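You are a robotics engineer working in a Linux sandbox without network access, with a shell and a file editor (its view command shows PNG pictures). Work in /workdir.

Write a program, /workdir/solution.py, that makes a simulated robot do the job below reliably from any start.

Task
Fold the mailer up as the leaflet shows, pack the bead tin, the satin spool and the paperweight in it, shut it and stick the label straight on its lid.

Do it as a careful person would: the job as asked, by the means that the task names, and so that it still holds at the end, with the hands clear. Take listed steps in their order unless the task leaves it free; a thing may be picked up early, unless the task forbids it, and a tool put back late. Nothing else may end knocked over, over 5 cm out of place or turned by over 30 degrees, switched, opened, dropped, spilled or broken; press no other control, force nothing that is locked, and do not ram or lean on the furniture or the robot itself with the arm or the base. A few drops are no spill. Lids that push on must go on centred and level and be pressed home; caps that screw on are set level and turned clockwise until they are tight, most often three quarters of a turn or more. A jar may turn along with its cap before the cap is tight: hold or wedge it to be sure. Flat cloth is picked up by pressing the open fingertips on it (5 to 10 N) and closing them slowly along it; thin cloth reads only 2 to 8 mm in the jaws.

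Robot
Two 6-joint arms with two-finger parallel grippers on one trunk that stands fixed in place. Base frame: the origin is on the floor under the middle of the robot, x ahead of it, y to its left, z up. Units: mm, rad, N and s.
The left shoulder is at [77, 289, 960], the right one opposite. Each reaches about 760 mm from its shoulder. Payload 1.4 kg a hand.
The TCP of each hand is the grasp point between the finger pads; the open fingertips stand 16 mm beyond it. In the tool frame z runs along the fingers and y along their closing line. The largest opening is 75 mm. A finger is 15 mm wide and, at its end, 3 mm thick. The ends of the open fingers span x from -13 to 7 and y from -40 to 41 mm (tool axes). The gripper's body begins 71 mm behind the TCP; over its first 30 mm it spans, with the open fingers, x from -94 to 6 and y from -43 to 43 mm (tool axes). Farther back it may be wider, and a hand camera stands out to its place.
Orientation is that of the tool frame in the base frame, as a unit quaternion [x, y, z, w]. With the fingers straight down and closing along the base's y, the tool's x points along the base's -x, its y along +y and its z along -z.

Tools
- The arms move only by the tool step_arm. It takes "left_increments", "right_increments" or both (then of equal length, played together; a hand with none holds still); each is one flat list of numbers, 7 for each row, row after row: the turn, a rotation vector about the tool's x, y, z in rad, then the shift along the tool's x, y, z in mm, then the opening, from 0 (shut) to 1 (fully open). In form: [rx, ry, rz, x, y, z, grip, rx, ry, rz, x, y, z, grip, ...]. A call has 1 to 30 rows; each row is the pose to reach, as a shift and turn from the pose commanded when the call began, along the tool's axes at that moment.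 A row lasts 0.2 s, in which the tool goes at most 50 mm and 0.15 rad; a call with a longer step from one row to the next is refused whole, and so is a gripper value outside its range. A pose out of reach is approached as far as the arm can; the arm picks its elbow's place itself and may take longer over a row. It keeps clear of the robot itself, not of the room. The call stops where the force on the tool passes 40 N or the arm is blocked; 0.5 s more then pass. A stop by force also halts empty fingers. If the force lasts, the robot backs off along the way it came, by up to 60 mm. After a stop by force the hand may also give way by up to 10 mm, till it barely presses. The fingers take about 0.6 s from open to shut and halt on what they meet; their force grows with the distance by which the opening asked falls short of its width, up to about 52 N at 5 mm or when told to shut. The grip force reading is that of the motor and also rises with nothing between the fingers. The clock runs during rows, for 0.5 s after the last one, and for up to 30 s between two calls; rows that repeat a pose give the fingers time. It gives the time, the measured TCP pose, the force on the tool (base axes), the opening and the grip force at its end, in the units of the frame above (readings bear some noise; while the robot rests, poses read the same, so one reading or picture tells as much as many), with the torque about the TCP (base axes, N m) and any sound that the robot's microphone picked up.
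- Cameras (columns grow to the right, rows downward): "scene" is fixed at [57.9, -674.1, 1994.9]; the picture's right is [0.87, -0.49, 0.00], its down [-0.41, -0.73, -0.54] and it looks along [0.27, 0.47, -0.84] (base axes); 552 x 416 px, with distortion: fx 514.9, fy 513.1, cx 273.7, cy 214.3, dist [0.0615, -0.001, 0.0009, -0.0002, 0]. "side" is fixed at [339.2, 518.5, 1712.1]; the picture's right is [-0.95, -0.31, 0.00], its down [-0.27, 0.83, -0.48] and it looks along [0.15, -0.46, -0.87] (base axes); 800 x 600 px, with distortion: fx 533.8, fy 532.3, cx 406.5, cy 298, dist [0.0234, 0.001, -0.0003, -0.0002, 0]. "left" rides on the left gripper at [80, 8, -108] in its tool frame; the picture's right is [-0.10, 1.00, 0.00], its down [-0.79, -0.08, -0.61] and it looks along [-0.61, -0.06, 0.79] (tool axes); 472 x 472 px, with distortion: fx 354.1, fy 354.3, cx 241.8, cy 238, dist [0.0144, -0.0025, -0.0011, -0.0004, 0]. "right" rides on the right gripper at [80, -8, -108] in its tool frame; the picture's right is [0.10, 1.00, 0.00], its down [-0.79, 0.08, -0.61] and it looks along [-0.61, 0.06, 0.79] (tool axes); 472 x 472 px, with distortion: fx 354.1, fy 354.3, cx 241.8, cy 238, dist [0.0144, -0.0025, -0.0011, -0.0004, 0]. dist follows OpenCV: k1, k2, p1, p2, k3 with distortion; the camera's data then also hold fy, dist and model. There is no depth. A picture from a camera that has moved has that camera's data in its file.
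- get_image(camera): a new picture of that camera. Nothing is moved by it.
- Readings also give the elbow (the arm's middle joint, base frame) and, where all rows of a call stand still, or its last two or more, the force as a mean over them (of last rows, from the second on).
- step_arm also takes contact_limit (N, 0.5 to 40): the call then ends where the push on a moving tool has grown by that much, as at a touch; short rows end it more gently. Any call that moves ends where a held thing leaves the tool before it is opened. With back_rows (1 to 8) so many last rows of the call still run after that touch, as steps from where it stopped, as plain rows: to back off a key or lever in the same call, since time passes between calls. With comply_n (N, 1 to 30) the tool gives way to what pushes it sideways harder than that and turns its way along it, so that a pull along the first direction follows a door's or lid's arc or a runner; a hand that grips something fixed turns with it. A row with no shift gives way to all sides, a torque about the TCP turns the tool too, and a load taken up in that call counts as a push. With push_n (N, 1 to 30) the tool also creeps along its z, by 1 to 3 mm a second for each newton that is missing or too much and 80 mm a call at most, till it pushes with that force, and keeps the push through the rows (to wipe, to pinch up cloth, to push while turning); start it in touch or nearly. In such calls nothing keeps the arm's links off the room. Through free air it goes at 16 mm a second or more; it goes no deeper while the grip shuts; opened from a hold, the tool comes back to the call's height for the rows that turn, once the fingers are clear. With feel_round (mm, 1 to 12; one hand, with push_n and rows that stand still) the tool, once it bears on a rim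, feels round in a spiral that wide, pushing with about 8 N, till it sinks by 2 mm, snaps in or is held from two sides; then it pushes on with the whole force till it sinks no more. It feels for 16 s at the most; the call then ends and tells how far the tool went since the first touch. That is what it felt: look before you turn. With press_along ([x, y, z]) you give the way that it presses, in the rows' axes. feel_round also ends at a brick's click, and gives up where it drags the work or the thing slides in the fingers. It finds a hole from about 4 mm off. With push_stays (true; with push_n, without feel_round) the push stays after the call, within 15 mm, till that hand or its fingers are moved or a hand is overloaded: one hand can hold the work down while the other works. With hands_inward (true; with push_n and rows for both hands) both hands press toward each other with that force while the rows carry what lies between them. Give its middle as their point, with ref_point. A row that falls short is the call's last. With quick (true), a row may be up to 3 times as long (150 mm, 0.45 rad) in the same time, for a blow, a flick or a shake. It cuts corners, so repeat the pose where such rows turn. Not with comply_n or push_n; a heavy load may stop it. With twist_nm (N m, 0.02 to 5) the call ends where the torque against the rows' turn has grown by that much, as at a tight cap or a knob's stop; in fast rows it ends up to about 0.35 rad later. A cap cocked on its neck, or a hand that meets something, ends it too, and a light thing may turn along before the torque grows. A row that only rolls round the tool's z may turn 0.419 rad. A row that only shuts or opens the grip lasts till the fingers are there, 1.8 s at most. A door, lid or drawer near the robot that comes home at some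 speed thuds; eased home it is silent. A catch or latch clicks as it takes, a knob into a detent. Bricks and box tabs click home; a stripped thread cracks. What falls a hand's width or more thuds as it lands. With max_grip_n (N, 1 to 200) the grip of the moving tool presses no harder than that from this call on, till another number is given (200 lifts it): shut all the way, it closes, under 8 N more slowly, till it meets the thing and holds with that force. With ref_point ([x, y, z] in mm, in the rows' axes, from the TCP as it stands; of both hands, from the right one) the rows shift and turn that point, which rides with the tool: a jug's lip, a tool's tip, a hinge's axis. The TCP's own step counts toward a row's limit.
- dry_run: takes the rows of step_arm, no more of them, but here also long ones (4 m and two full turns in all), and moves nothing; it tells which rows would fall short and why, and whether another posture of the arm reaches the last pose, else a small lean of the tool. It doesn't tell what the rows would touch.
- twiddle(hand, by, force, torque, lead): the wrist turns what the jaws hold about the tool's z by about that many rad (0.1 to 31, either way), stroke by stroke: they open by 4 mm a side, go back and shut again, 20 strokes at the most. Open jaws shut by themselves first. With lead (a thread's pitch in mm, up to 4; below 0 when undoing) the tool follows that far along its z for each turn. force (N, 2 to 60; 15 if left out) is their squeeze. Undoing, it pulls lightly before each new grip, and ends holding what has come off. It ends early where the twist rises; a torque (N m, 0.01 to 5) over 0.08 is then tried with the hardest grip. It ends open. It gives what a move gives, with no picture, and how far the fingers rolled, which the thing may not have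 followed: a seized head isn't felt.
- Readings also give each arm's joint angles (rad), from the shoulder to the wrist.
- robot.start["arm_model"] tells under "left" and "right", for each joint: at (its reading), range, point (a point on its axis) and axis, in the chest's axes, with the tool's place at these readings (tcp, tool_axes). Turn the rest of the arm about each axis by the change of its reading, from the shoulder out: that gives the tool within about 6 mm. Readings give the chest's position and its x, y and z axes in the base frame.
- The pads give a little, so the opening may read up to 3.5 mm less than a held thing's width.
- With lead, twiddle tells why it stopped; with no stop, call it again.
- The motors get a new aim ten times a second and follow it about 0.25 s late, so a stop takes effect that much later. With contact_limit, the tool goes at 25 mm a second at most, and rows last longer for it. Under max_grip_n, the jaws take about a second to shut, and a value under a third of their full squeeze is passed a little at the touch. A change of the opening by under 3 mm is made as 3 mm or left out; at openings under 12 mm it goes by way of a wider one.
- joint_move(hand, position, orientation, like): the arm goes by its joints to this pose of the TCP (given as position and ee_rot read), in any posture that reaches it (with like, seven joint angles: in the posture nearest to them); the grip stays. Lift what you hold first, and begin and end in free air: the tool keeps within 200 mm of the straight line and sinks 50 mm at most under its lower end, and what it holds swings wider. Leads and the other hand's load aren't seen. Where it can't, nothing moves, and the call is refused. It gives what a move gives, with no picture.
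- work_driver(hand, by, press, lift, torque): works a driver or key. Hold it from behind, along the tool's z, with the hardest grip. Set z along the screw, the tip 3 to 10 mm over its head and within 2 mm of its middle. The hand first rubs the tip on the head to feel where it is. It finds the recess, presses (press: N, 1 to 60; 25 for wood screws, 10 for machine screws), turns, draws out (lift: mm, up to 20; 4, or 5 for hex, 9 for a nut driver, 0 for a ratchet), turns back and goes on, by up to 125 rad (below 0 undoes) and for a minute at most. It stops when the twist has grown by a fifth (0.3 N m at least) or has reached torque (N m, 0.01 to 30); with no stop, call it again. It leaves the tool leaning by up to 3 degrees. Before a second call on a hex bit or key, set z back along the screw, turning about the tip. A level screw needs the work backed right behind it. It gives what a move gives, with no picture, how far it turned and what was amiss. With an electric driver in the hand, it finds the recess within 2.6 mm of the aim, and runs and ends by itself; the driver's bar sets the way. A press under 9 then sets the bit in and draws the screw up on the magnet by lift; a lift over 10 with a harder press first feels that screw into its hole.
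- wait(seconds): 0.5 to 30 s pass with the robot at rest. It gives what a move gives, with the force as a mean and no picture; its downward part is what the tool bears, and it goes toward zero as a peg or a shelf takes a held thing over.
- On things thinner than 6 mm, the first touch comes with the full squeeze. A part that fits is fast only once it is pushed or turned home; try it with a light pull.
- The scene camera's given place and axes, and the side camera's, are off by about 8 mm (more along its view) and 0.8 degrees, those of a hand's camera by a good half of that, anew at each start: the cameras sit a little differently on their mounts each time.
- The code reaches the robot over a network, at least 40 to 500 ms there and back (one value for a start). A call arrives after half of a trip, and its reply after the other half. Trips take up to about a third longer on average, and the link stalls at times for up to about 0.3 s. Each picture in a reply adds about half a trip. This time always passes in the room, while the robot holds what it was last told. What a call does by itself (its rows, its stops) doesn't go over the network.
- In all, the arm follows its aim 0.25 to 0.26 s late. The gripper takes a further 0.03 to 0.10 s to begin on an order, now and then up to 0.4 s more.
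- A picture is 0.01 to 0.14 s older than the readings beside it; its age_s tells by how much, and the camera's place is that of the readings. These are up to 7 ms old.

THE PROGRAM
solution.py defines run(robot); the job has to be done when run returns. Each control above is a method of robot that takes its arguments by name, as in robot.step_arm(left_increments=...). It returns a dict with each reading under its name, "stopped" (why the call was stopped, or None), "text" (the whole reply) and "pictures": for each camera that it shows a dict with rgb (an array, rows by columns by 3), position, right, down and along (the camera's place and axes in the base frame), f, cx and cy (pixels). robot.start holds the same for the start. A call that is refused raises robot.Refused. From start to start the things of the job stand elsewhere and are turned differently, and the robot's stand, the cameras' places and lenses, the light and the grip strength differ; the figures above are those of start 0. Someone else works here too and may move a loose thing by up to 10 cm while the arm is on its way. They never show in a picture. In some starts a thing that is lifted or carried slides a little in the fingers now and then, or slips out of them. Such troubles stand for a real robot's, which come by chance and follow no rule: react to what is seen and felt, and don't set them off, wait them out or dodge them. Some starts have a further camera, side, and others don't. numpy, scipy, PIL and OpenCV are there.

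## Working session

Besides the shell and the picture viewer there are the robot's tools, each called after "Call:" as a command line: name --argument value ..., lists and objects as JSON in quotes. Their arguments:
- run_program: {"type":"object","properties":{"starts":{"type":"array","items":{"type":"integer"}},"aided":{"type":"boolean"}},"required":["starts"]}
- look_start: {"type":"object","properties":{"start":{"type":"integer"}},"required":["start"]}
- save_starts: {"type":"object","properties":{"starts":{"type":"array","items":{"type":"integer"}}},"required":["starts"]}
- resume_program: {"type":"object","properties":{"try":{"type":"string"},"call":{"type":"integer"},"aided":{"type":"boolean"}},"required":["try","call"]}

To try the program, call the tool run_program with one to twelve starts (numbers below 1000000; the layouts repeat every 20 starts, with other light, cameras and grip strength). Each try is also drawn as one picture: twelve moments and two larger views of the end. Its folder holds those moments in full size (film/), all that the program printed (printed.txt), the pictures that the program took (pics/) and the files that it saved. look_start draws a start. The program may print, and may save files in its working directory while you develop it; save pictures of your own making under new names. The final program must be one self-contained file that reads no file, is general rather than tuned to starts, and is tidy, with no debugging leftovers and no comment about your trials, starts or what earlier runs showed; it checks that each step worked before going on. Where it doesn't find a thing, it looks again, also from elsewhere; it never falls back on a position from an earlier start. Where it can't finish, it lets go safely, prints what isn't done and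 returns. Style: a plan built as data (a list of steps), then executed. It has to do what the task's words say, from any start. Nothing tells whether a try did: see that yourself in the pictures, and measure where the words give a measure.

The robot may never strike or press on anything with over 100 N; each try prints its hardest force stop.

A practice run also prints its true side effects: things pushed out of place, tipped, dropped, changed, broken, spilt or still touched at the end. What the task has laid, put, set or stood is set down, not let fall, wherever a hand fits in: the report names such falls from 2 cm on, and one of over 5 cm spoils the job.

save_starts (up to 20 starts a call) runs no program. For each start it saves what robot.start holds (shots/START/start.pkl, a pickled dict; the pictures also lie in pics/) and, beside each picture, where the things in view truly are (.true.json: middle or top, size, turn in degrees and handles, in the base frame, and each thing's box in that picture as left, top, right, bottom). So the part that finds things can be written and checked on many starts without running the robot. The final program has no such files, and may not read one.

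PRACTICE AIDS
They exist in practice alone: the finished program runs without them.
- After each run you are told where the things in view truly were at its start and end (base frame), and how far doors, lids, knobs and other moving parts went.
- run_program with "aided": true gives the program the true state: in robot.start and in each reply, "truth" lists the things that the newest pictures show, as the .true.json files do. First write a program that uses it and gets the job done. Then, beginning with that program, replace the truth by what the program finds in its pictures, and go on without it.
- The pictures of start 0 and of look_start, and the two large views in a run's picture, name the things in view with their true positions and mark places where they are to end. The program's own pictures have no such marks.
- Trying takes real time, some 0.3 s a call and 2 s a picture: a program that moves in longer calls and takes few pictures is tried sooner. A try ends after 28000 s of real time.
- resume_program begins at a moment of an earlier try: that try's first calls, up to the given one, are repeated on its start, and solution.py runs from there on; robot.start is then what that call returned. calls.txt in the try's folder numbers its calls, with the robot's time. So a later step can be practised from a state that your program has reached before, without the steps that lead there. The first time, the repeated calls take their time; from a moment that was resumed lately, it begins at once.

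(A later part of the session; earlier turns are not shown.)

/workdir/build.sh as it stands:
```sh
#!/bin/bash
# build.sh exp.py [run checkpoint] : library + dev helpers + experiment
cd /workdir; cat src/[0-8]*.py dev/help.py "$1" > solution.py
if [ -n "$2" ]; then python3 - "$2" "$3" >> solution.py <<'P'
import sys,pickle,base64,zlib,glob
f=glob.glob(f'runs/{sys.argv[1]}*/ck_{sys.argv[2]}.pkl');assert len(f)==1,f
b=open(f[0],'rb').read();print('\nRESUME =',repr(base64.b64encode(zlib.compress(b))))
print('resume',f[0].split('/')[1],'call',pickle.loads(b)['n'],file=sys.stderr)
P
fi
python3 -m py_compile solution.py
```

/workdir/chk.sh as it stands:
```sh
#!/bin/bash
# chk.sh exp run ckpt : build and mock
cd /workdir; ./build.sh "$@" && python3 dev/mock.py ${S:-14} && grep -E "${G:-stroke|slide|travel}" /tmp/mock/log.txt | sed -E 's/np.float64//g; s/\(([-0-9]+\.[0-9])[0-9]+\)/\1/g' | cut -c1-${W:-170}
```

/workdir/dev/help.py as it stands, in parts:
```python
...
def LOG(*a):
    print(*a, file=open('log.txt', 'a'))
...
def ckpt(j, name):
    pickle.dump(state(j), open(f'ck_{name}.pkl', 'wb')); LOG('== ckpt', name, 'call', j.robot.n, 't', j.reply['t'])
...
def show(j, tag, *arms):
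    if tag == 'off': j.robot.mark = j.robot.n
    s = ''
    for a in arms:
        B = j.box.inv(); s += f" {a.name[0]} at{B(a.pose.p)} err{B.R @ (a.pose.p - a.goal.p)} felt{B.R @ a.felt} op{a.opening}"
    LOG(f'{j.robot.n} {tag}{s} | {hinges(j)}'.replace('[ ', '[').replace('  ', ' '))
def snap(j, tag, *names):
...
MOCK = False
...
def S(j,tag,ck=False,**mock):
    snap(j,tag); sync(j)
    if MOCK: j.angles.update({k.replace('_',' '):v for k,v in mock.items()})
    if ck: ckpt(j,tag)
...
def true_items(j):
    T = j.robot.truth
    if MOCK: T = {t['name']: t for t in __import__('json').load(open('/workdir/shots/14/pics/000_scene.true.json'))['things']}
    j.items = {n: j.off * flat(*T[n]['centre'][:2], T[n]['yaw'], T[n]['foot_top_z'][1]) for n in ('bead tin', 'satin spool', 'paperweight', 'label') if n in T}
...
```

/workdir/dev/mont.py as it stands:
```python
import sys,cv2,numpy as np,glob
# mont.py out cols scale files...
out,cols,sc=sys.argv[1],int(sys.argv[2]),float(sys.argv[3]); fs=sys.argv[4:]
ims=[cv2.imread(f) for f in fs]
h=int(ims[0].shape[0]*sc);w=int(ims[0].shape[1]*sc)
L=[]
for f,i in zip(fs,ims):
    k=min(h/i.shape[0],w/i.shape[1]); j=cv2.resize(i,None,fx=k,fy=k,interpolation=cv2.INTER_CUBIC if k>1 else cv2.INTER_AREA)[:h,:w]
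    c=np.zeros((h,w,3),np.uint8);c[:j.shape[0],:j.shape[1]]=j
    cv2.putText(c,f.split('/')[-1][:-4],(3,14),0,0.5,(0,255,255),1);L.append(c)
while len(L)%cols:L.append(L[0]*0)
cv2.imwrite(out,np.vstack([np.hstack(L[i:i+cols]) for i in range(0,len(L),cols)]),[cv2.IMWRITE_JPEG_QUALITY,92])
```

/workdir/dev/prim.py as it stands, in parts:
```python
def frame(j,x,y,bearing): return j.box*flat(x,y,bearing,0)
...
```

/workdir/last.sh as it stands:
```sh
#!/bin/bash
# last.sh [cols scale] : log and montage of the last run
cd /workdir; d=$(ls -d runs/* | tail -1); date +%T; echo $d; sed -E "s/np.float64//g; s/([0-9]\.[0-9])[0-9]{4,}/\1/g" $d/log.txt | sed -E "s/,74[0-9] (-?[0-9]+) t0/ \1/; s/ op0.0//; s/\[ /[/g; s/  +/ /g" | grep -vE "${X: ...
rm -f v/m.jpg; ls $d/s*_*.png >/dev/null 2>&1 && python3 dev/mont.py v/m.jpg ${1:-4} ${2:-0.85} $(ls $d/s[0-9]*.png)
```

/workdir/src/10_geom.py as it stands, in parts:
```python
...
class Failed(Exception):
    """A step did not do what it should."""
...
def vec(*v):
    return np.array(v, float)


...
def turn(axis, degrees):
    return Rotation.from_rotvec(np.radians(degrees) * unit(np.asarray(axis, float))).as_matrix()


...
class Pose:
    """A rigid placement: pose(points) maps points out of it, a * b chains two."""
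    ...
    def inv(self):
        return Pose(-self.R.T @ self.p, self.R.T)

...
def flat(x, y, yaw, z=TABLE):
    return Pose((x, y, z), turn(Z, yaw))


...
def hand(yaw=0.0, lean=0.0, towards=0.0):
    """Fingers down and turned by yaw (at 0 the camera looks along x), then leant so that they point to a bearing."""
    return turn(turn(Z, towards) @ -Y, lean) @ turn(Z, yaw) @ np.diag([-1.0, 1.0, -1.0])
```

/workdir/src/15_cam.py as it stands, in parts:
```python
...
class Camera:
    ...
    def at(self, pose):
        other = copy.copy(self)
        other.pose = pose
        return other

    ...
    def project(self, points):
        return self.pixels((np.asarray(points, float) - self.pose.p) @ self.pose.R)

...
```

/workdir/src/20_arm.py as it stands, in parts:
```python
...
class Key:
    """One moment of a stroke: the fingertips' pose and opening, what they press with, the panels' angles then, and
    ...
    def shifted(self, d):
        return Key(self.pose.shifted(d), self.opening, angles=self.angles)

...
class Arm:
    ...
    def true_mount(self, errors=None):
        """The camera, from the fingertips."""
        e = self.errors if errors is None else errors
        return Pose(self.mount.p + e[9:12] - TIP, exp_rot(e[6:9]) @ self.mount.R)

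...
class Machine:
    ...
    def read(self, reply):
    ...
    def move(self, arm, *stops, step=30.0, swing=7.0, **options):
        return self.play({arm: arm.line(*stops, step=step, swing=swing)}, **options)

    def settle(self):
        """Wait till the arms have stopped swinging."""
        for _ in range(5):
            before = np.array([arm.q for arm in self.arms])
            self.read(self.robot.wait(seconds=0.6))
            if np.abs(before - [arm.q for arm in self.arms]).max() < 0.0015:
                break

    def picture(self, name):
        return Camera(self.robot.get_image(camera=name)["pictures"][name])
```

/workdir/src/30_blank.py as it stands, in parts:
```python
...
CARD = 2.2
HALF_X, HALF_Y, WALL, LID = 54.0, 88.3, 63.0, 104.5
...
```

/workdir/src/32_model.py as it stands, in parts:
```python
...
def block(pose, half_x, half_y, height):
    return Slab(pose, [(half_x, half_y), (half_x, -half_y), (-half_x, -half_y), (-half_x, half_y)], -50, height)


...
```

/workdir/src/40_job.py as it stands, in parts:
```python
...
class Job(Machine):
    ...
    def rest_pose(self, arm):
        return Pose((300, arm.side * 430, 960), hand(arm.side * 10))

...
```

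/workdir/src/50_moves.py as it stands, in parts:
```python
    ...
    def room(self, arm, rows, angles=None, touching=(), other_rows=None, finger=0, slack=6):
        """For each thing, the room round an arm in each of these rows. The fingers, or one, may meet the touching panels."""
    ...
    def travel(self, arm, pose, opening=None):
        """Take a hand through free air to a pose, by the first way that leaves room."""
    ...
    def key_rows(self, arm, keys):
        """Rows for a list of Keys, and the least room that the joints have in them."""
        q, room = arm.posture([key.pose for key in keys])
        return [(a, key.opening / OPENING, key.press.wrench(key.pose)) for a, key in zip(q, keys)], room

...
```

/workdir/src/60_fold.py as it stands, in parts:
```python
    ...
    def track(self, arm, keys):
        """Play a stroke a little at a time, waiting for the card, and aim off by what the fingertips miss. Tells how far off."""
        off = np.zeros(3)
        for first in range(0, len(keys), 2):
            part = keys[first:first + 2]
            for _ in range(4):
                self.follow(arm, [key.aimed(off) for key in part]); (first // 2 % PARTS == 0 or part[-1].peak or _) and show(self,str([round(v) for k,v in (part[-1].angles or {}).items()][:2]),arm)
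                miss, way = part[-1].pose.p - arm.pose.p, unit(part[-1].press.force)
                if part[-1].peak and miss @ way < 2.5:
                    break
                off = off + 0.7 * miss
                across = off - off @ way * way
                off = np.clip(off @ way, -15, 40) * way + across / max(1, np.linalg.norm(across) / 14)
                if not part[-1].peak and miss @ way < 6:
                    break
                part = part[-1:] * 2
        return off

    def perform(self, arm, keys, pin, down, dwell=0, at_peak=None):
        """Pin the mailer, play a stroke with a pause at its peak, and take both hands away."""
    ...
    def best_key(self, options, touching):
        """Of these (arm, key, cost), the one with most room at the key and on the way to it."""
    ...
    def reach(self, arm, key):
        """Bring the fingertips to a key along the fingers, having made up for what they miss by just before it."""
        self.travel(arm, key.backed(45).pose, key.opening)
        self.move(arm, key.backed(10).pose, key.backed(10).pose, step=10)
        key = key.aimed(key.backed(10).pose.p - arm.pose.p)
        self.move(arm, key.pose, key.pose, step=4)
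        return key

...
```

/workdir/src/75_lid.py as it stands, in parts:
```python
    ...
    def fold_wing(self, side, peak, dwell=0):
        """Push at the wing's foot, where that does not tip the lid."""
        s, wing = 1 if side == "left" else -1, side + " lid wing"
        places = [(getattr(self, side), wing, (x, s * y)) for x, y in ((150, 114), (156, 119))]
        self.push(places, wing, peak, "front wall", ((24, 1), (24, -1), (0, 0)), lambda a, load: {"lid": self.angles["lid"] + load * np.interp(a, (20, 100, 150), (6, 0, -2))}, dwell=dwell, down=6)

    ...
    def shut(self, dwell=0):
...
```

```bash
cd /workdir && N=100 X='^ pin |push|lag|slide|best_key|stroke|state' W=200 ./last.sh 4 0.85
```

```text
05:50:16
runs/076_start14
509 pin r at[-52.5 -9.7 44.8] err[1.4 2.8 1.2] felt[0.1 -0.3 -6.3] op2.5 | M361,38 0 Llidwg=0.9 Low=89.6 tuckflap=68.9 Rwt=89.1 Row=89.6 Riw=90.2 fw=90.3 bw=89.7
511 [10, 5] l at[31.3 112.1 102. ] err[-3.5 -2.1 -0.6] felt[-2.2 -0.4 0.8] op24.4 | M361,38 0 Llidwg=15.4 lid=4.3 bw=91.2
514 [79, 1] l at[3.4 89.3 94.5] err[-3.2 -1.8 -1.5] felt[-1.3 -0.9 1.5] op24.2 | M361,38 0 Llidwg=81.4 lid=2.5
517 [147, -2] l at[27.5 49.7 95.1] err[5.3 2.2 3. ] felt[1.7 -1.8 0. ] op24.2 | M361,38 0 Llidwg=146.8 lid=-3.1 bw=88.9
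518 [170, -2] l at[41. 41.4 93.6] err[8.7 4.3 2.7] felt[1. -0.3 0.6] op24.2 | M361,38 0 Llidwg=171.4
519 off | M361,38 0 Llidwg=88.0 lid=-1.4
526 snap lwing | M361,38 0 Lwt=89.1
== ckpt lwing call 526 t 1490.9
530 pin l at[-53.6 14.9 42.2] err[0.3 2.4 -1.4] felt[-0.3 0.2 -4. ] op2.5 | M360,39 1 
532 [10, 4] r at[32. -117.5 99.6] err[-2.3 1.1 -3.1] felt[-2.1 -0.1 0.1] op24.8 | M360,39 1 Rlidwg=11.4 lid=3.7 bw=91.2
535 [79, 0] r at[6.1 -91.6 96.6] err[-0.5 2.6 -1. ] felt[-1.3 0.3 0.7] op24.6 | M360,39 1 Rlidwg=80.5 lid=2.7
538 [147, -3] r at[28. -50.3 98.2] err[8.7 -0. 3. ] felt[1.7 1.9 -0.9] op24.6 | M360,39 1 Rlidwg=156.8 lid=-3.0 bw=88.8
539 [170, -3] r at[38.5 -42.4 92.5] err[7.5 -3.4 1.3] felt[0.5 -0.6 1. ] op24.6 | M360,39 1 Rlidwg=171.9
541 off | M360,38 1 Rlidwg=102.8 lid=-1.4
546 snap rwing | M360,38 1 
== ckpt rwing call 546 t 1562.4
```

```bash
cd /workdir && cat > dev/e5.py <<'P'
PARTS=3
def experiment(j):
    global PARTS
    j.fold_wing('right',172,0.5); S(j,'rwing',True)
    PARTS=1
    j.shut(); S(j,'shut',True)
P
python3 - <<'P'
s=open('/workdir/src/60_fold.py').read()
s=s.replace('''                part = part[-1:] * 2
        return off''','''                part = part[-1:] * 2
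            if miss @ way > 12 and not part[-1].peak:
                raise Failed("the card does not give way")
        return off''')
open('/workdir/src/60_fold.py','w').write(s)
P
time G='push|stroke|travel|best_key' W=260 ./chk.sh dev/e5.py 076 lwing
```

```text
mock t 78 ok
  push right lid wing 172 [(2.5), (2.8), (2.9), (2.4), (2.3), (2.8)] 3.4941430778883475 ('right lid wing', (24, -1), 12.3) ('right', (14.7, 'lid'), 'slant', [2, 2, 2, 2, 2, 2, 2, 2])
  stroke [(16.4, 'front wall'), (-100.0, 'reach'), (16.4, 'front wall'), (-100.0, 'reach'), (-100.0, 'reach'), (-100.0, 'reach'), (-100.0, 'reach'), (12.6, 'joints')]resume 076_start14 call 526

real	0m15.823s
user	0m16.204s
sys	0m0.377s
```

Call:
resume_program --try "076_start14" --call 526 --aided true

```text
start 14: the program ran to its end; ended at 1585 s after 39 calls; force stops 0; side effects: none; picture: runs/077_start14/film.png
truly, at the start (base frame, mm): mailer middle [356.0, 108.0, 741.0], turned -88.0 degrees; bead tin middle [399.0, -214.0, 758.0], turned -74.0 degrees; mailer inside top [360.0, 108.0, 743.0], turned -88.0 degrees; satin spool middle [312.0, -230.0, 758.0], turned -74.0 degrees; paperweight middle [482.0, -185.0, 758.0], turned -68.0 degrees; label middle [371.0, 424.0, 815.0], turned -107.0 degrees; mailer left outer wall middle [352.0, 228.0, 741.0], turned to -0.0 degrees (shut 90.0, open 0.0); mailer left wall top middle [350.0, 263.0, 741.0], turned to 0.0 degrees (shut 90.0, open 0.0); mailer left front ear middle [268.0, 213.0, 741.0], turned to -0.0 degrees (shut 90.0, open 0.0); mailer left back ear middle [436.0, 220.0, 741.0], turned to 0.0 degrees (shut 90.0, open 0.0); mailer front wall middle [271.0, 105.0, 741.0], turned to 0.0 degrees (shut 90.0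, open 0.0); mailer left inner wall middle [349.0, 297.0, 741.0], turned to 0.0 degrees (shut 90.0, open 0.0); mailer back wall middle [442.0, 111.0, 741.0], turned to -0.0 degrees (shut 90.0, open 0.0); mailer left lid wing middle [522.0, 215.0, 741.0], turned to 0.0 degrees (shut 90.0, open 0.0); mailer lid middle [526.0, 115.0, 741.0], turned to -0.0 degrees (shut 90.0, open 0.0); mailer right outer wall middle [361.0, -12.0, 741.0], turned to -0.0 degrees (shut 90.0, open 0.0)
truly, at the end (base frame, mm): mailer middle [358.0, 37.0, 741.0], turned -89.0 degrees; label middle [371.0, 424.0, 815.0], turned -107.0 degrees; label feeder middle [408.0, 412.0, 777.0], turned -107.0 degrees; order picking board middle [398.0, -209.0, 744.0], turned -74.0 degrees; mailer left wall top middle [357.0, 123.0, 805.0], turned to 89.0 degrees (shut 90.0, open 0.0); mailer left outer wall middle [357.0, 126.0, 773.0], turned to 89.6 degrees (shut 90.0, open 0.0); mailer left inner wall middle [357.0, 119.0, 774.0], turned to 90.3 degrees (shut 90.0, open 0.0); mailer right wall top middle [359.0, -48.0, 805.0], turned to 89.0 degrees (shut 90.0, open 0.0); mailer right outer wall middle [359.0, -51.0, 773.0], turned to 89.6 degrees (shut 90.0, open 0.0); mailer lid middle [358.0, 37.0, 802.0], turned to 91.4 degrees (shut 90.0, open 0.0); mailer right inner wall middle [359.0, -44.0, 774.0], turned to 90.3 degrees (shut 90.0, open 0.0); mailer right lid wing middle [360.0, -38.0, 779.0], turned to 94.9 degrees (shut 90.0, open 0.0); mailer front wall middle [304.0, 37.0, 773.0], turned to 89.3 degrees (shut 90.0, open 0.0)
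truly, parts that move: mailer left outer wall turns from 90 (shut) to 0 (open) degrees: -0 at the start, -0 to 89.6 on the way, 89.6 at the end; mailer left wall top turns from 90 (shut) to 0 (open) degrees: 0 at the start, 0 to 89.1 on the way, 89 at the end; mailer left front ear turns from 90 (shut) to 0 (open) degrees: -0 at the start, -0 to -0 on the way, -0 at the end; mailer left back ear turns from 90 (shut) to 0 (open) degrees: 0 at the start, 0 to 0 on the way, 0 at the end; mailer front wall turns from 90 (shut) to 0 (open) degrees: 0 at the start, 0 to 91.2 on the way, 89.3 at the end; mailer left inner wall turns from 90 (shut) to 0 (open) degrees: 0 at the start, 0 to 90.3 on the way, 90.3 at the end; mailer back wall turns from 90 (shut) to 0 (open) degrees: -0 at the start, -0 to 91.2 on the way, 91.1 at the end; mailer left lid wing turns from 90 (shut) to 0 (open) degrees: 0 at the start, 0 to 171.4 on the way, 87.9 at the end
```

```bash
cd /workdir && N=100 X='^ pin |push|lag|slide|best_key|stroke|state' W=200 ./last.sh 4 0.85
```

```text
05:54:20
runs/077_start14
530 pin l at[-52.9 -3.2 42.3] err[1. 2.3 -1.2] felt[-0.3 0.1 -4.3] op2.5 | M361,38 0 Lwt=89.1 Low=89.6 tuckflap=68.9 Rwt=89.1 lid=-1.3 Row=89.6 Riw=90.3 fw=90.1 bw=89.3
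532 [9, 3] r at[34.7 -112.2 94.7] err[-2.1 1.6 -2.1] felt[-2.2 -0.5 0.2] op24.6 | M361,38 0 Rlidwg=10.3 lid=3.1 bw=91.1
535 [79, 0] r at[6.8 -89.6 90.6] err[-3. 3.9 0.4] felt[-1. 0.4 0.5] op24.6 | M361,38 0 Rlidwg=83.7
538 [149, -3] r at[30.5 -53.4 92.4] err[9.7 0.6 4.9] felt[1.9 1.8 -0.9] op24.6 | M361,38 1 Rlidwg=158.8 lid=-2.8 bw=88.7
539 [172, -3] r at[42.4 -48.9 86.6] err[11. -4.9 3.4] felt[1.4 0.6 0.3] op24.6 | M361,38 1 Rlidwg=172.0 lid=-3.9
541 off | M361,38 1 Rlidwg=95.0 lid=-1.1
546 snap rwing | M361,38 1 Rbe=89.5
== ckpt rwing call 546 t 1549.9
548 [-1, 71] l at[43.6 0.1 188.1] err[0.1 0.1 -0.7] felt[-0.1 0.1 -0.5] op45.5 | M361,38 1 tuckflap=73.0
549 [-1, 94] l at[39. 0.6 170.9] err[-2.6 0.7 -2.6] felt[0.5 0. -2.2] op48.5 | M361,38 1 tuckflap=95.6 lid=1.6
550 [-1, 118] l at[41.9 1. 153.2] err[-1.3 1.5 -4.8] felt[1.6 -0.3 -3. ] op40.7 | M361,38 1 tuckflap=124.3
551 [9, 118] l at[21.3 0.7 145.8] err[-5. 1.9 -6.4] felt[-0.2 0.1 -2.3] op37.5 | M361,38 1 tuckflap=120.6 lid=9.2 bw=90.8
552 [20, 118] l at[14.5 0.3 140.4] err[-0.1 2. -3.4] felt[0.2 -0.3 -3.6] op37.7 | M361,38 1 tuckflap=122.3 lid=13.1
553 [30, 118] l at[5.8 0.3 132.1] err[5.3 2.2 1.5] felt[0.2 -0.7 -4.2] op37.7 | M361,38 1 tuckflap=124.5 lid=20.2
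554 [41, 118] l at[-4.4 0.2 119.1] err[8.3 2.3 5.7] felt[0.5 -0.5 -5.4] op38.6 | M361,38 1 tuckflap=126.1 lid=30.7
555 [51, 118] l at[-10.5 1.9 102.5] err[11.1 4.1 7.7] felt[0.5 -0.8 -5.1] op43.0 | M361,38 1 lid=41.7
556 [62, 118] l at[-14.2 0.2 88.3] err[12. 3.8 11.3] felt[1.9 -0.9 -6.6] op47.6 | M361,38 1 tuckflap=124.6 lid=52.0
557 [67, 105] l at[-25.3 -1.1 72.1] err[3.3 2.3 1.3] felt[-1.4 -0.2 -4.5] op55.9 | M360,38 1 tuckflap=103.0 lid=74.9
558 [68, 104] l at[-34.5 -1.3 75.8] err[-1.6 1.3 -5.2] felt[-1.6 -0.1 -1.1] op72.0 | M358,37 1 tuckflap=99.7 lid=78.2
559 [78, 100] l at[-33.8 -1.1 73.4] err[-2.9 0.6 -5.5] felt[-0.7 0.3 -2.9] op72.0 | M358,37 1 tuckflap=97.9 lid=80.8
560 [90, 90] l at[-33.3 -1.4 65.3] err[-3.4 -0.5 -5.1] felt[0. 0.4 -7.6] op71.8 | M358,37 1 tuckflap=88.2 lid=91.4
561 [92, 90] l at[-33.3 -1.6 65.4] err[-4.3 -1.7 -3.6] felt[0.6 0.5 -10. ] op71.8 | M358,37 1 
562 snap pressed | M358,37 1 Liw=90.3
563 off | M358,37 1 
565 snap shut | M358,37 1 
== ckpt shut call 565 t 1585.1
```

```bash
cd /workdir && cat > dev/e5.py <<'P'
def look(j,arm,target,d,pitch,yaw,tag):
    R=hand(yaw)@turn(Y,pitch); M=arm.true_mount()
    pose=Pose(np.array(target,float)-R@(M.p+d*M.R[:,2]),R)
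    j.travel(arm,pose,75); j.settle(); snap(j,tag,arm.name)
def experiment(j):
    j.things['leaflet']=block(flat(760,100,0),90,200,210)
    look(j,j.right,(700,0,800),260,25,15,'leafR')
    j.travel(j.right,j.rest_pose(j.right))
    look(j,j.left,(700,130,800),260,25,-10,'leafL')
    look(j,j.left,(371,424,815),200,0,0,'label')
    look(j,j.left,(371,424,815),190,35,20,'label2')
    look(j,j.left,(358,37,805),230,0,-10,'box')
P
time G='push|stroke|travel|best_key' W=260 ./chk.sh dev/e5.py 077 shut
```

```text
EXC
mock t 0 Traceback (most recent call last):
  File "solution.py", line 1443, in run
  File "solution.py", line 1509, in experiment
  File "solution.py", line 1506, in look
  File "solution.py", line 775, in travel
Failed: the right hand cannot reach [666. -12. 898.]


  File "solution.py", line 775, in travelresume 077_start14 call 565

real	0m0.713s
user	0m0.854s
sys	0m0.068s
```

```bash
cd /workdir && sed -i 's/260,25,15/260,-20,15/; s/260,25,-10/260,-20,-10/; s/190,35,20/190,-25,20/' dev/e5.py && time G='push|stroke|travel|best_key' W=260 ./chk.sh dev/e5.py 077 shut
```

```text
EXC
mock t 0 Traceback (most recent call last):
  File "solution.py", line 1443, in run
  File "solution.py", line 1509, in experiment
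  File "solution.py", line 1506, in look
  File "solution.py", line 775, in travel
Failed: the right hand cannot reach [609. -28. 844.]


  File "solution.py", line 775, in travelresume 077_start14 call 565

real	0m0.575s
user	0m0.738s
sys	0m0.083s
```

```bash
cd /workdir && sed -i 's/260,-20,15/370,-20,15/; s/260,-20,-10/350,-20,-10/; s/,200,0,0,/,230,0,0,/; s/190,-25,20/240,-25,20/; s/,230,0,-10/,260,10,-10/' dev/e5.py && time G='push|stroke|travel|best_key' W=260 ./chk.sh dev/e5.py 077 shut
```

```text
mock t 23 okresume 077_start14 call 565

real	0m1.039s
user	0m1.212s
sys	0m0.081s
```

Call:
resume_program --try "077_start14" --call 565 --aided true

```text
start 14: the program ran to its end; ended at 1615 s after 18 calls; force stops 0; side effects: none; picture: runs/078_start14/film.png
truly, at the start (base frame, mm): mailer middle [356.0, 108.0, 741.0], turned -88.0 degrees; bead tin middle [399.0, -214.0, 758.0], turned -74.0 degrees; mailer inside top [360.0, 108.0, 743.0], turned -88.0 degrees; satin spool middle [312.0, -230.0, 758.0], turned -74.0 degrees; paperweight middle [482.0, -185.0, 758.0], turned -68.0 degrees; label middle [371.0, 424.0, 815.0], turned -107.0 degrees; mailer left outer wall middle [352.0, 228.0, 741.0], turned to -0.0 degrees (shut 90.0, open 0.0); mailer left wall top middle [350.0, 263.0, 741.0], turned to 0.0 degrees (shut 90.0, open 0.0); mailer left front ear middle [268.0, 213.0, 741.0], turned to -0.0 degrees (shut 90.0, open 0.0); mailer left back ear middle [436.0, 220.0, 741.0], turned to 0.0 degrees (shut 90.0, open 0.0); mailer front wall middle [271.0, 105.0, 741.0], turned to 0.0 degrees (shut 90.0, open 0.0); mailer left inner wall middle [349.0, 297.0, 741.0], turned to 0.0 degrees (shut 90.0, open 0.0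); mailer back wall middle [442.0, 111.0, 741.0], turned to -0.0 degrees (shut 90.0, open 0.0); mailer left lid wing middle [522.0, 215.0, 741.0], turned to 0.0 degrees (shut 90.0, open 0.0); mailer lid middle [526.0, 115.0, 741.0], turned to -0.0 degrees (shut 90.0, open 0.0); mailer right outer wall middle [361.0, -12.0, 741.0], turned to -0.0 degrees (shut 90.0, open 0.0)
truly, at the end (base frame, mm): mailer middle [358.0, 37.0, 741.0], turned -89.0 degrees; label middle [371.0, 424.0, 815.0], turned -107.0 degrees; mailer lid middle [358.0, 37.0, 802.0], turned to 91.4 degrees (shut 90.0, open 0.0); mailer left wall top middle [357.0, 123.0, 805.0], turned to 89.0 degrees (shut 90.0, open 0.0); mailer front wall middle [304.0, 37.0, 773.0], turned to 89.3 degrees (shut 90.0, open 0.0); mailer tuck flap middle [307.0, 37.0, 772.0], turned to 88.2 degrees (shut 90.0, open 0.0); mailer left lid wing middle [359.0, 115.0, 779.0], turned to 89.1 degrees (shut 90.0, open 0.0); mailer left front ear middle [327.0, 122.0, 772.0], turned to 89.5 degrees (shut 90.0, open 0.0); mailer right wall top middle [359.0, -48.0, 805.0], turned to 89.0 degrees (shut 90.0, open 0.0); mailer left inner wall middle [357.0, 119.0, 774.0], turned to 90.3 degrees (shut 90.0, open 0.0); mailer left outer wall middle [357.0, 126.0, 773.0], turned to 89.6 degrees (shut 90.0, open 0.0); mailer right lid wing middle [360.0, -38.0, 779.0], turned to 94.9 degrees (shut 90.0, open 0.0); mailer back wall middle [411.0, 38.0, 773.0], turned to 91.1 degrees (shut 90.0, open 0.0); mailer right front ear middle [328.0, -48.0, 772.0], turned to 89.5 degrees (shut 90.0, open 0.0); mailer right inner wall middle [359.0, -44.0, 774.0], turned to 90.3 degrees (shut 90.0, open 0.0); mailer right outer wall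 middle [359.0, -51.0, 773.0], turned to 89.6 degrees (shut 90.0, open 0.0)
truly, parts that move: mailer left outer wall turns from 90 (shut) to 0 (open) degrees: -0 at the start, -0 to 89.6 on the way, 89.6 at the end; mailer left wall top turns from 90 (shut) to 0 (open) degrees: 0 at the start, 0 to 89.1 on the way, 89 at the end; mailer left front ear turns from 90 (shut) to 0 (open) degrees: -0 at the start, -0 to 89.5 on the way, 89.5 at the end; mailer left back ear turns from 90 (shut) to 0 (open) degrees: 0 at the start, 0 to 0 on the way, 0 at the end; mailer front wall turns from 90 (shut) to 0 (open) degrees: 0 at the start, 0 to 91.2 on the way, 89.3 at the end; mailer left inner wall turns from 90 (shut) to 0 (open) degrees: 0 at the start, 0 to 90.3 on the way, 90.3 at the end; mailer back wall turns from 90 (shut) to 0 (open) degrees: -0 at the start, -0 to 91.2 on the way, 91.1 at the end; mailer left lid wing turns from 90 (shut) to 0 (open) degrees: 0 at the start, 0 to 89.1 on the way, 89.1 at the end
```

```bash
cd /workdir && N=100 X='^ pin |push|lag|slide|best_key|stroke|state' W=200 ./last.sh 3 1.3
```

```text
05:57:57
runs/078_start14
569 snap leafR | M358,37 1 Lwt=89.0 Liw=90.3 Rwt=89.0 Row=89.6 lid=91.4 Riw=90.3 Rlidwg=94.9 fw=89.3 tuckflap=88.2 bw=91.1
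573 snap leafL | M358,37 1 Low=89.6
577 snap label | M358,37 1 
580 snap label2 | M358,37 1 
583 snap box | M358,37 1 Llidwg=89.1 Lfe=89.5 Rfe=89.5
```

View /workdir/v/m.jpg

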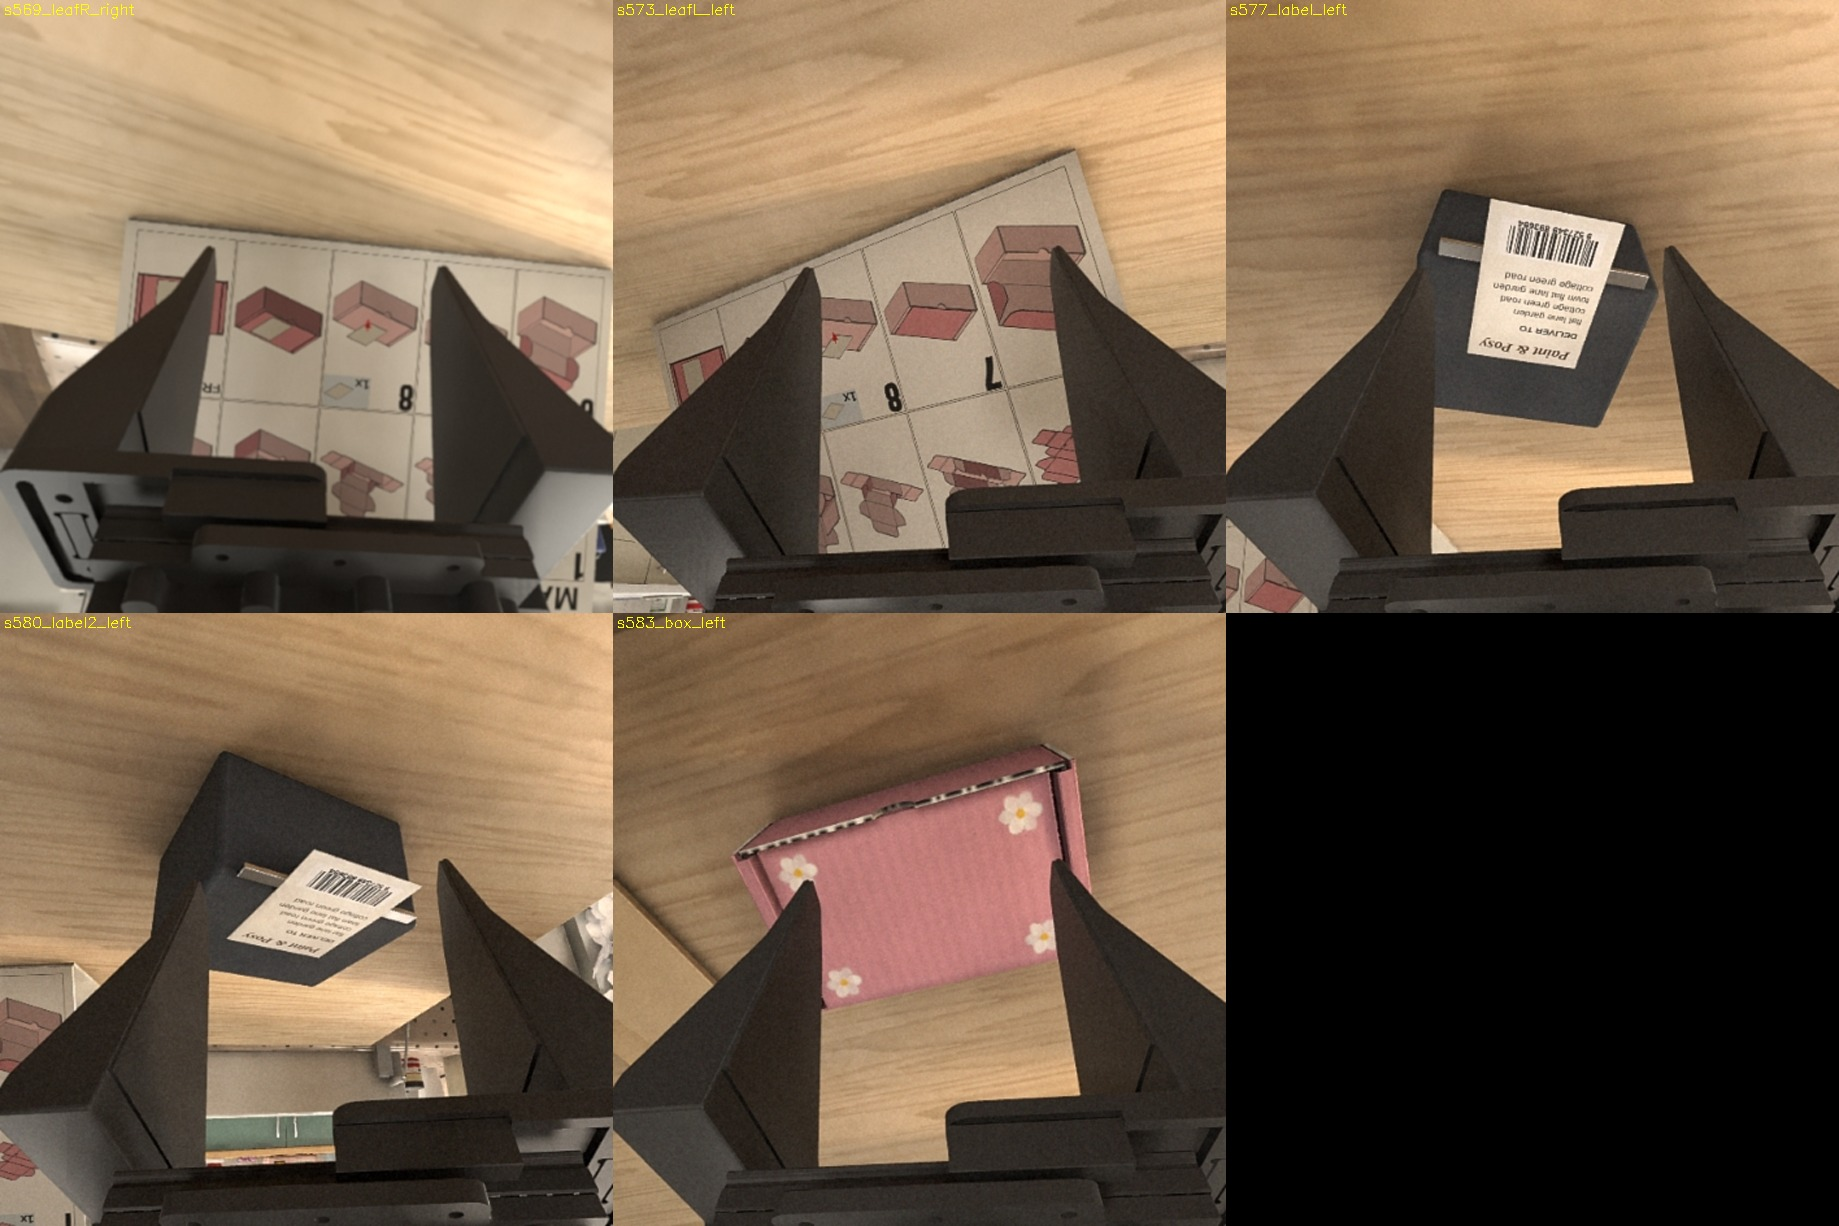

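```bash
cd /workdir && cat >> dev/help.py <<'P'
def zoom(j, tag, at, r=110, *names):
    for n in names or ('side',):
        c = j.picture(n); u, v = c.at(j.fixed[n]).project(at); k = 236 / (c.focal[0] * r / np.linalg.norm(j.fixed[n].p - at))
        cv2.imwrite(f's{j.robot.n:03d}_{tag}_{n}.png', cv2.warpAffine(c.rgb, np.array([[k, 0, 236 - k * u], [0, k, 236 - k * v]]), (472, 472), flags=cv2.INTER_CUBIC)[..., ::-1])
    label_state(j, tag)
def label_state(j, tag):
    if not MOCK and 'label' in j.robot.fresh:
        t = j.robot.truth['label']; LOG('  label', tag, {k: v for k, v in t.items() if k not in ('name', 'box', 'seen')}, 'in box', j.box.inv()(j.off(t['centre'])), round(t['yaw'] + 90 + j.off.yaw - j.box.yaw, 1))
def look(j, arm, target, d, pitch, yaw):
    R = hand(yaw) @ turn(Y, pitch); M = arm.true_mount()
    j.travel(arm, Pose(np.array(target, float) - R @ (M.p + d * M.R[:, 2]), R), 75); j.settle()
P
cat > src/78_label.py <<'P'

    # ------------------------------------------------------------ labelling

    def label_grips(self):
        """Ways to take the label by its free end, in its own frame."""
        return [Pose((-31, 0, 0), turn(Y, pitch - 90) @ hand(yaw) @ turn(Y, spin))
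                for pitch in (25, 33, 41) for yaw in (-90, 90) for spin in (0, -15, 15, -30, 30, -45, 45)]

    def peel(self):
        arm, label, target = self.left, self.items["label"], self.box * Pose((0, 0, WALL + CARD))
        grips = self.label_grips()
        rows, joints = self.key_rows(arm, [Key(target * grip, 0).shifted(8 * Z) for grip in grips])
        later = np.minimum(100 * joints, np.min([*self.room(arm, rows, touching=["lid"]).values()], axis=0))
        options = [(arm, Key(label * grip, 28), -12 * grip.R[2, 2] + 8 * abs(grip.R[1, 2]) + max(0, 14 - room)) for grip, room in zip(grips, later)]
        key = self.best_key(options, ["feeder"])[1]
        self.label_grip = label.inv() * key.pose
        LOG('  grip', self.label_grip.p, self.label_grip.R.T.ravel())
        key = self.reach(arm, key); show(self, 'at', arm); zoom(self, 'at', label.p)
        self.move(arm, 0.0, *[key.pose] * 6); show(self, 'shut', arm); zoom(self, 'shut', label.p)
        for i in (1, 2, 3):
            self.move(arm, key.pose.shifted(label.R @ vec(3, 0, 14) * i), step=3); show(self, 'up', arm); zoom(self, 'up', label.p)
P
cat > dev/e5.py <<'P'
def experiment(j):
    true_items(j); j.items['label'] = j.items['label']*Pose((0,0,-1),turn(Z,90))
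    j.things['feeder']=block(j.things['feeder'].pose,59,60,74)
    j.peel(); ckpt(j,'peeled')
    a=j.left; j.travel(a,(j.box*Pose((0,0,140)))*j.label_grip); j.settle(); zoom(j,'over',a.pose((0,0,30))); zoom(j,'over',a.pose((0,0,30)),110,'scene'); snap(j,'own','left')
    ckpt(j,'over')
    look(j,j.right,a.pose((0,0,30)),290,-25,70); snap(j,'other','right'); label_state(j,'')
P
sed -i "s/    T = j.robot.truth\n    if MOCK/XX/" dev/help.py; time G='push|stroke|travel|best_key|grip' W=260 ./chk.sh dev/e5.py 077 shut
```

```text
mock t 24 ok
  best_key -0.5 left [ -9.7 396.3  75. ] [-0.7 -0.7  0.3 -0.5  0.2 -0.8  0.5 -0.7 -0.5]
  grip [-31.   0.   0.] [-0.4 -0.9  0.3 -0.5  0.  -0.8  0.7 -0.5 -0.5]resume 077_start14 call 565

real	0m1.489s
user	0m1.565s
sys	0m0.115s
```

Call:
resume_program --try "077_start14" --call 565 --aided true

```text
start 14: the program ran to its end; ended at 1613 s after 20 calls; force stops 0; side effects: order label is still touched; picture: runs/079_start14/film.png
truly, at the start (base frame, mm): mailer middle [356.0, 108.0, 741.0], turned -88.0 degrees; bead tin middle [399.0, -214.0, 758.0], turned -74.0 degrees; mailer inside top [360.0, 108.0, 743.0], turned -88.0 degrees; satin spool middle [312.0, -230.0, 758.0], turned -74.0 degrees; paperweight middle [482.0, -185.0, 758.0], turned -68.0 degrees; label middle [371.0, 424.0, 815.0], turned -107.0 degrees; mailer left outer wall middle [352.0, 228.0, 741.0], turned to -0.0 degrees (shut 90.0, open 0.0); mailer left wall top middle [350.0, 263.0, 741.0], turned to 0.0 degrees (shut 90.0, open 0.0); mailer left front ear middle [268.0, 213.0, 741.0], turned to -0.0 degrees (shut 90.0, open 0.0); mailer left back ear middle [436.0, 220.0, 741.0], turned to 0.0 degrees (shut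 90.0, open 0.0); mailer front wall middle [271.0, 105.0, 741.0], turned to 0.0 degrees (shut 90.0, open 0.0); mailer left inner wall middle [349.0, 297.0, 741.0], turned to 0.0 degrees (shut 90.0, open 0.0); mailer back wall middle [442.0, 111.0, 741.0], turned to -0.0 degrees (shut 90.0, open 0.0); mailer left lid wing middle [522.0, 215.0, 741.0], turned to 0.0 degrees (shut 90.0, open 0.0); mailer lid middle [526.0, 115.0, 741.0], turned to -0.0 degrees (shut 90.0, open 0.0); mailer right outer wall middle [361.0, -12.0, 741.0], turned to -0.0 degrees (shut 90.0, open 0.0)
truly, at the end (base frame, mm): label middle [357.0, 44.0, 855.0], turned -90.0 degrees; mailer left wall top middle [352.0, 81.0, 805.0], turned to 88.8 degrees (shut 90.0, open 0.0); mailer lid middle [343.0, -4.0, 802.0], turned to 91.2 degrees (shut 90.0, open 0.0); mailer left lid wing middle [353.0, 73.0, 779.0], turned to 89.0 degrees (shut 90.0, open 0.0); mailer left front ear middle [322.0, 84.0, 772.0], turned to 89.5 degrees (shut 90.0, open 0.0); mailer left inner wall middle [352.0, 77.0, 774.0], turned to 90.5 degrees (shut 90.0, open 0.0); mailer right wall top middle [334.0, -88.0, 805.0], turned to 89.0 degrees (shut 90.0, open 0.0); mailer left outer wall middle [353.0, 84.0, 773.0], turned to 89.6 degrees (shut 90.0, open 0.0); mailer tuck flap middle [292.0, 2.0, 772.0], turned to 88.4 degrees (shut 90.0, open 0.0); mailer front wall middle [289.0, 2.0, 773.0], turned to 89.3 degrees (shut 90.0, open 0.0); mailer right lid wing middle [336.0, -79.0, 779.0], turned to 94.7 degrees (shut 90.0, open 0.0); mailer back wall middle [396.0, -10.0, 773.0], turned to 91.1 degrees (shut 90.0, open 0.0); mailer right outer wall middle [333.0, -92.0, 773.0], turned to 89.6 degrees (shut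 90.0, open 0.0); mailer right inner wall middle [334.0, -85.0, 774.0], turned to 90.3 degrees (shut 90.0, open 0.0); order picking board middle [398.0, -209.0, 744.0], turned -74.0 degrees; label feeder middle [407.0, 412.0, 777.0], turned -107.0 degrees
truly, parts that move: mailer left outer wall turns from 90 (shut) to 0 (open) degrees: -0 at the start, -0 to 89.6 on the way, 89.6 at the end; mailer left wall top turns from 90 (shut) to 0 (open) degrees: 0 at the start, 0 to 89 on the way, 88.8 at the end; mailer left front ear turns from 90 (shut) to 0 (open) degrees: -0 at the start, -0 to 89.5 on the way, 89.5 at the end; mailer left back ear turns from 90 (shut) to 0 (open) degrees: 0 at the start, 0 to 0 on the way, 0 at the end; mailer front wall turns from 90 (shut) to 0 (open) degrees: 0 at the start, 0 to 89.3 on the way, 89.3 at the end; mailer left inner wall turns from 90 (shut) to 0 (open) degrees: 0 at the start, 0 to 90.5 on the way, 90.5 at the end; mailer back wall turns from 90 (shut) to 0 (open) degrees: -0 at the start, -0 to 91.1 on the way, 91.1 at the end; mailer left lid wing turns from 90 (shut) to 0 (open) degrees: 0 at the start, 0 to 89 on the way, 89 at the end
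```

```bash
cd /workdir && N=100 X='^ pin |push|lag|slide|best_key|stroke|state' W=260 ./last.sh 5 0.8
```

```text
06:00:54
runs/079_start14
 grip [-31. 0. 0.] [-0.4 -0.9 0.3 -0.5 0. -0.8 0.7 -0.5 -0.5]
568 at l at[-9.3 396.9 74.9] err[-1.6 1.4 0.6] felt[0.1 -0.7 0.2] op27.6 | M358,37 1 Lwt=89.0 Low=89.6 Liw=90.3 Rwt=89.0 Row=89.6 lid=91.4 Riw=90.3 Rlidwg=94.9 fw=89.3 bw=91.1
 label at {'centre': [371.0, 424.0, 815.0], 'size': [60.0, 90.0, 0.0], 'yaw': -107.0, 'tilt': 0, 'foot_top_z': [814.0, 816.0]} in box [19.8 386.7 75. ] -18.0
570 shut l at[-8.2 395.5 84.9] err[-0.5 -0. 10.7] felt[1.8 -0.6 -2.8] op0.2 | M358,37 1 
 label shut {'centre': [373.0, 423.0, 824.0], 'size': [60.0, 90.0, 0.0], 'yaw': -107.0, 'tilt': 1, 'foot_top_z': [815.0, 832.0]} in box [21.7 385.7 84. ] -18.0
572 up l at[-5.2 395.1 91.5] err[-0.3 0.5 3.3] felt[0.7 -0.4 -1.3] op0.2 | M358,37 1 
 label up {'centre': [376.0, 423.0, 827.0], 'size': [60.0, 90.0, 0.0], 'yaw': -107.0, 'tilt': 12, 'foot_top_z': [815.0, 839.0]} in box [24.7 385.6 87. ] -18.0
574 up l at[-1.1 395.8 105.1] err[0.9 2.1 2.9] felt[0.2 -0.5 -0.7] op0.2 | M358,37 1 
 label up {'centre': [379.0, 424.0, 833.0], 'size': [60.0, 90.0, 0.0], 'yaw': -107.0, 'tilt': 23, 'foot_top_z': [815.0, 852.0]} in box [27.8 386.6 93. ] -18.0
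576 up l at[0.9 394.6 117.1] err[0. 1.8 0.9] felt[0.2 -0.6 -0.4] op0.2 | M358,37 1 
 label up {'centre': [378.0, 424.0, 839.0], 'size': [60.0, 90.0, 0.0], 'yaw': -107.0, 'tilt': 33, 'foot_top_z': [815.0, 864.0]} in box [26.8 386.6 99. ] -18.0
== ckpt peeled call 577 t 1600.0
 label over {'centre': [357.0, 44.0, 856.0], 'size': [60.0, 90.0, 0.0], 'yaw': -90.0, 'tilt': 40, 'foot_top_z': [827.0, 884.0]} in box [-0.9 7. 116. ] -1.0
 label over {'centre': [357.0, 44.0, 856.0], 'size': [60.0, 90.0, 0.0], 'yaw': -90.0, 'tilt': 40, 'foot_top_z': [827.0, 884.0]} in box [-0.9 7. 116. ] -1.0
582 snap own | M343,-4 -6 Llidwg=89.0 Lfe=89.5 tuckflap=88.4
== ckpt over call 582 t 1607.6
585 snap other | M343,-4 -6 
 label {'centre': [357.0, 44.0, 855.0], 'size': [60.0, 90.0, 0.0], 'yaw': -90.0, 'tilt': 40, 'foot_top_z': [827.0, 884.0]} in box [-0.9 7. 115. ] -1.0
```

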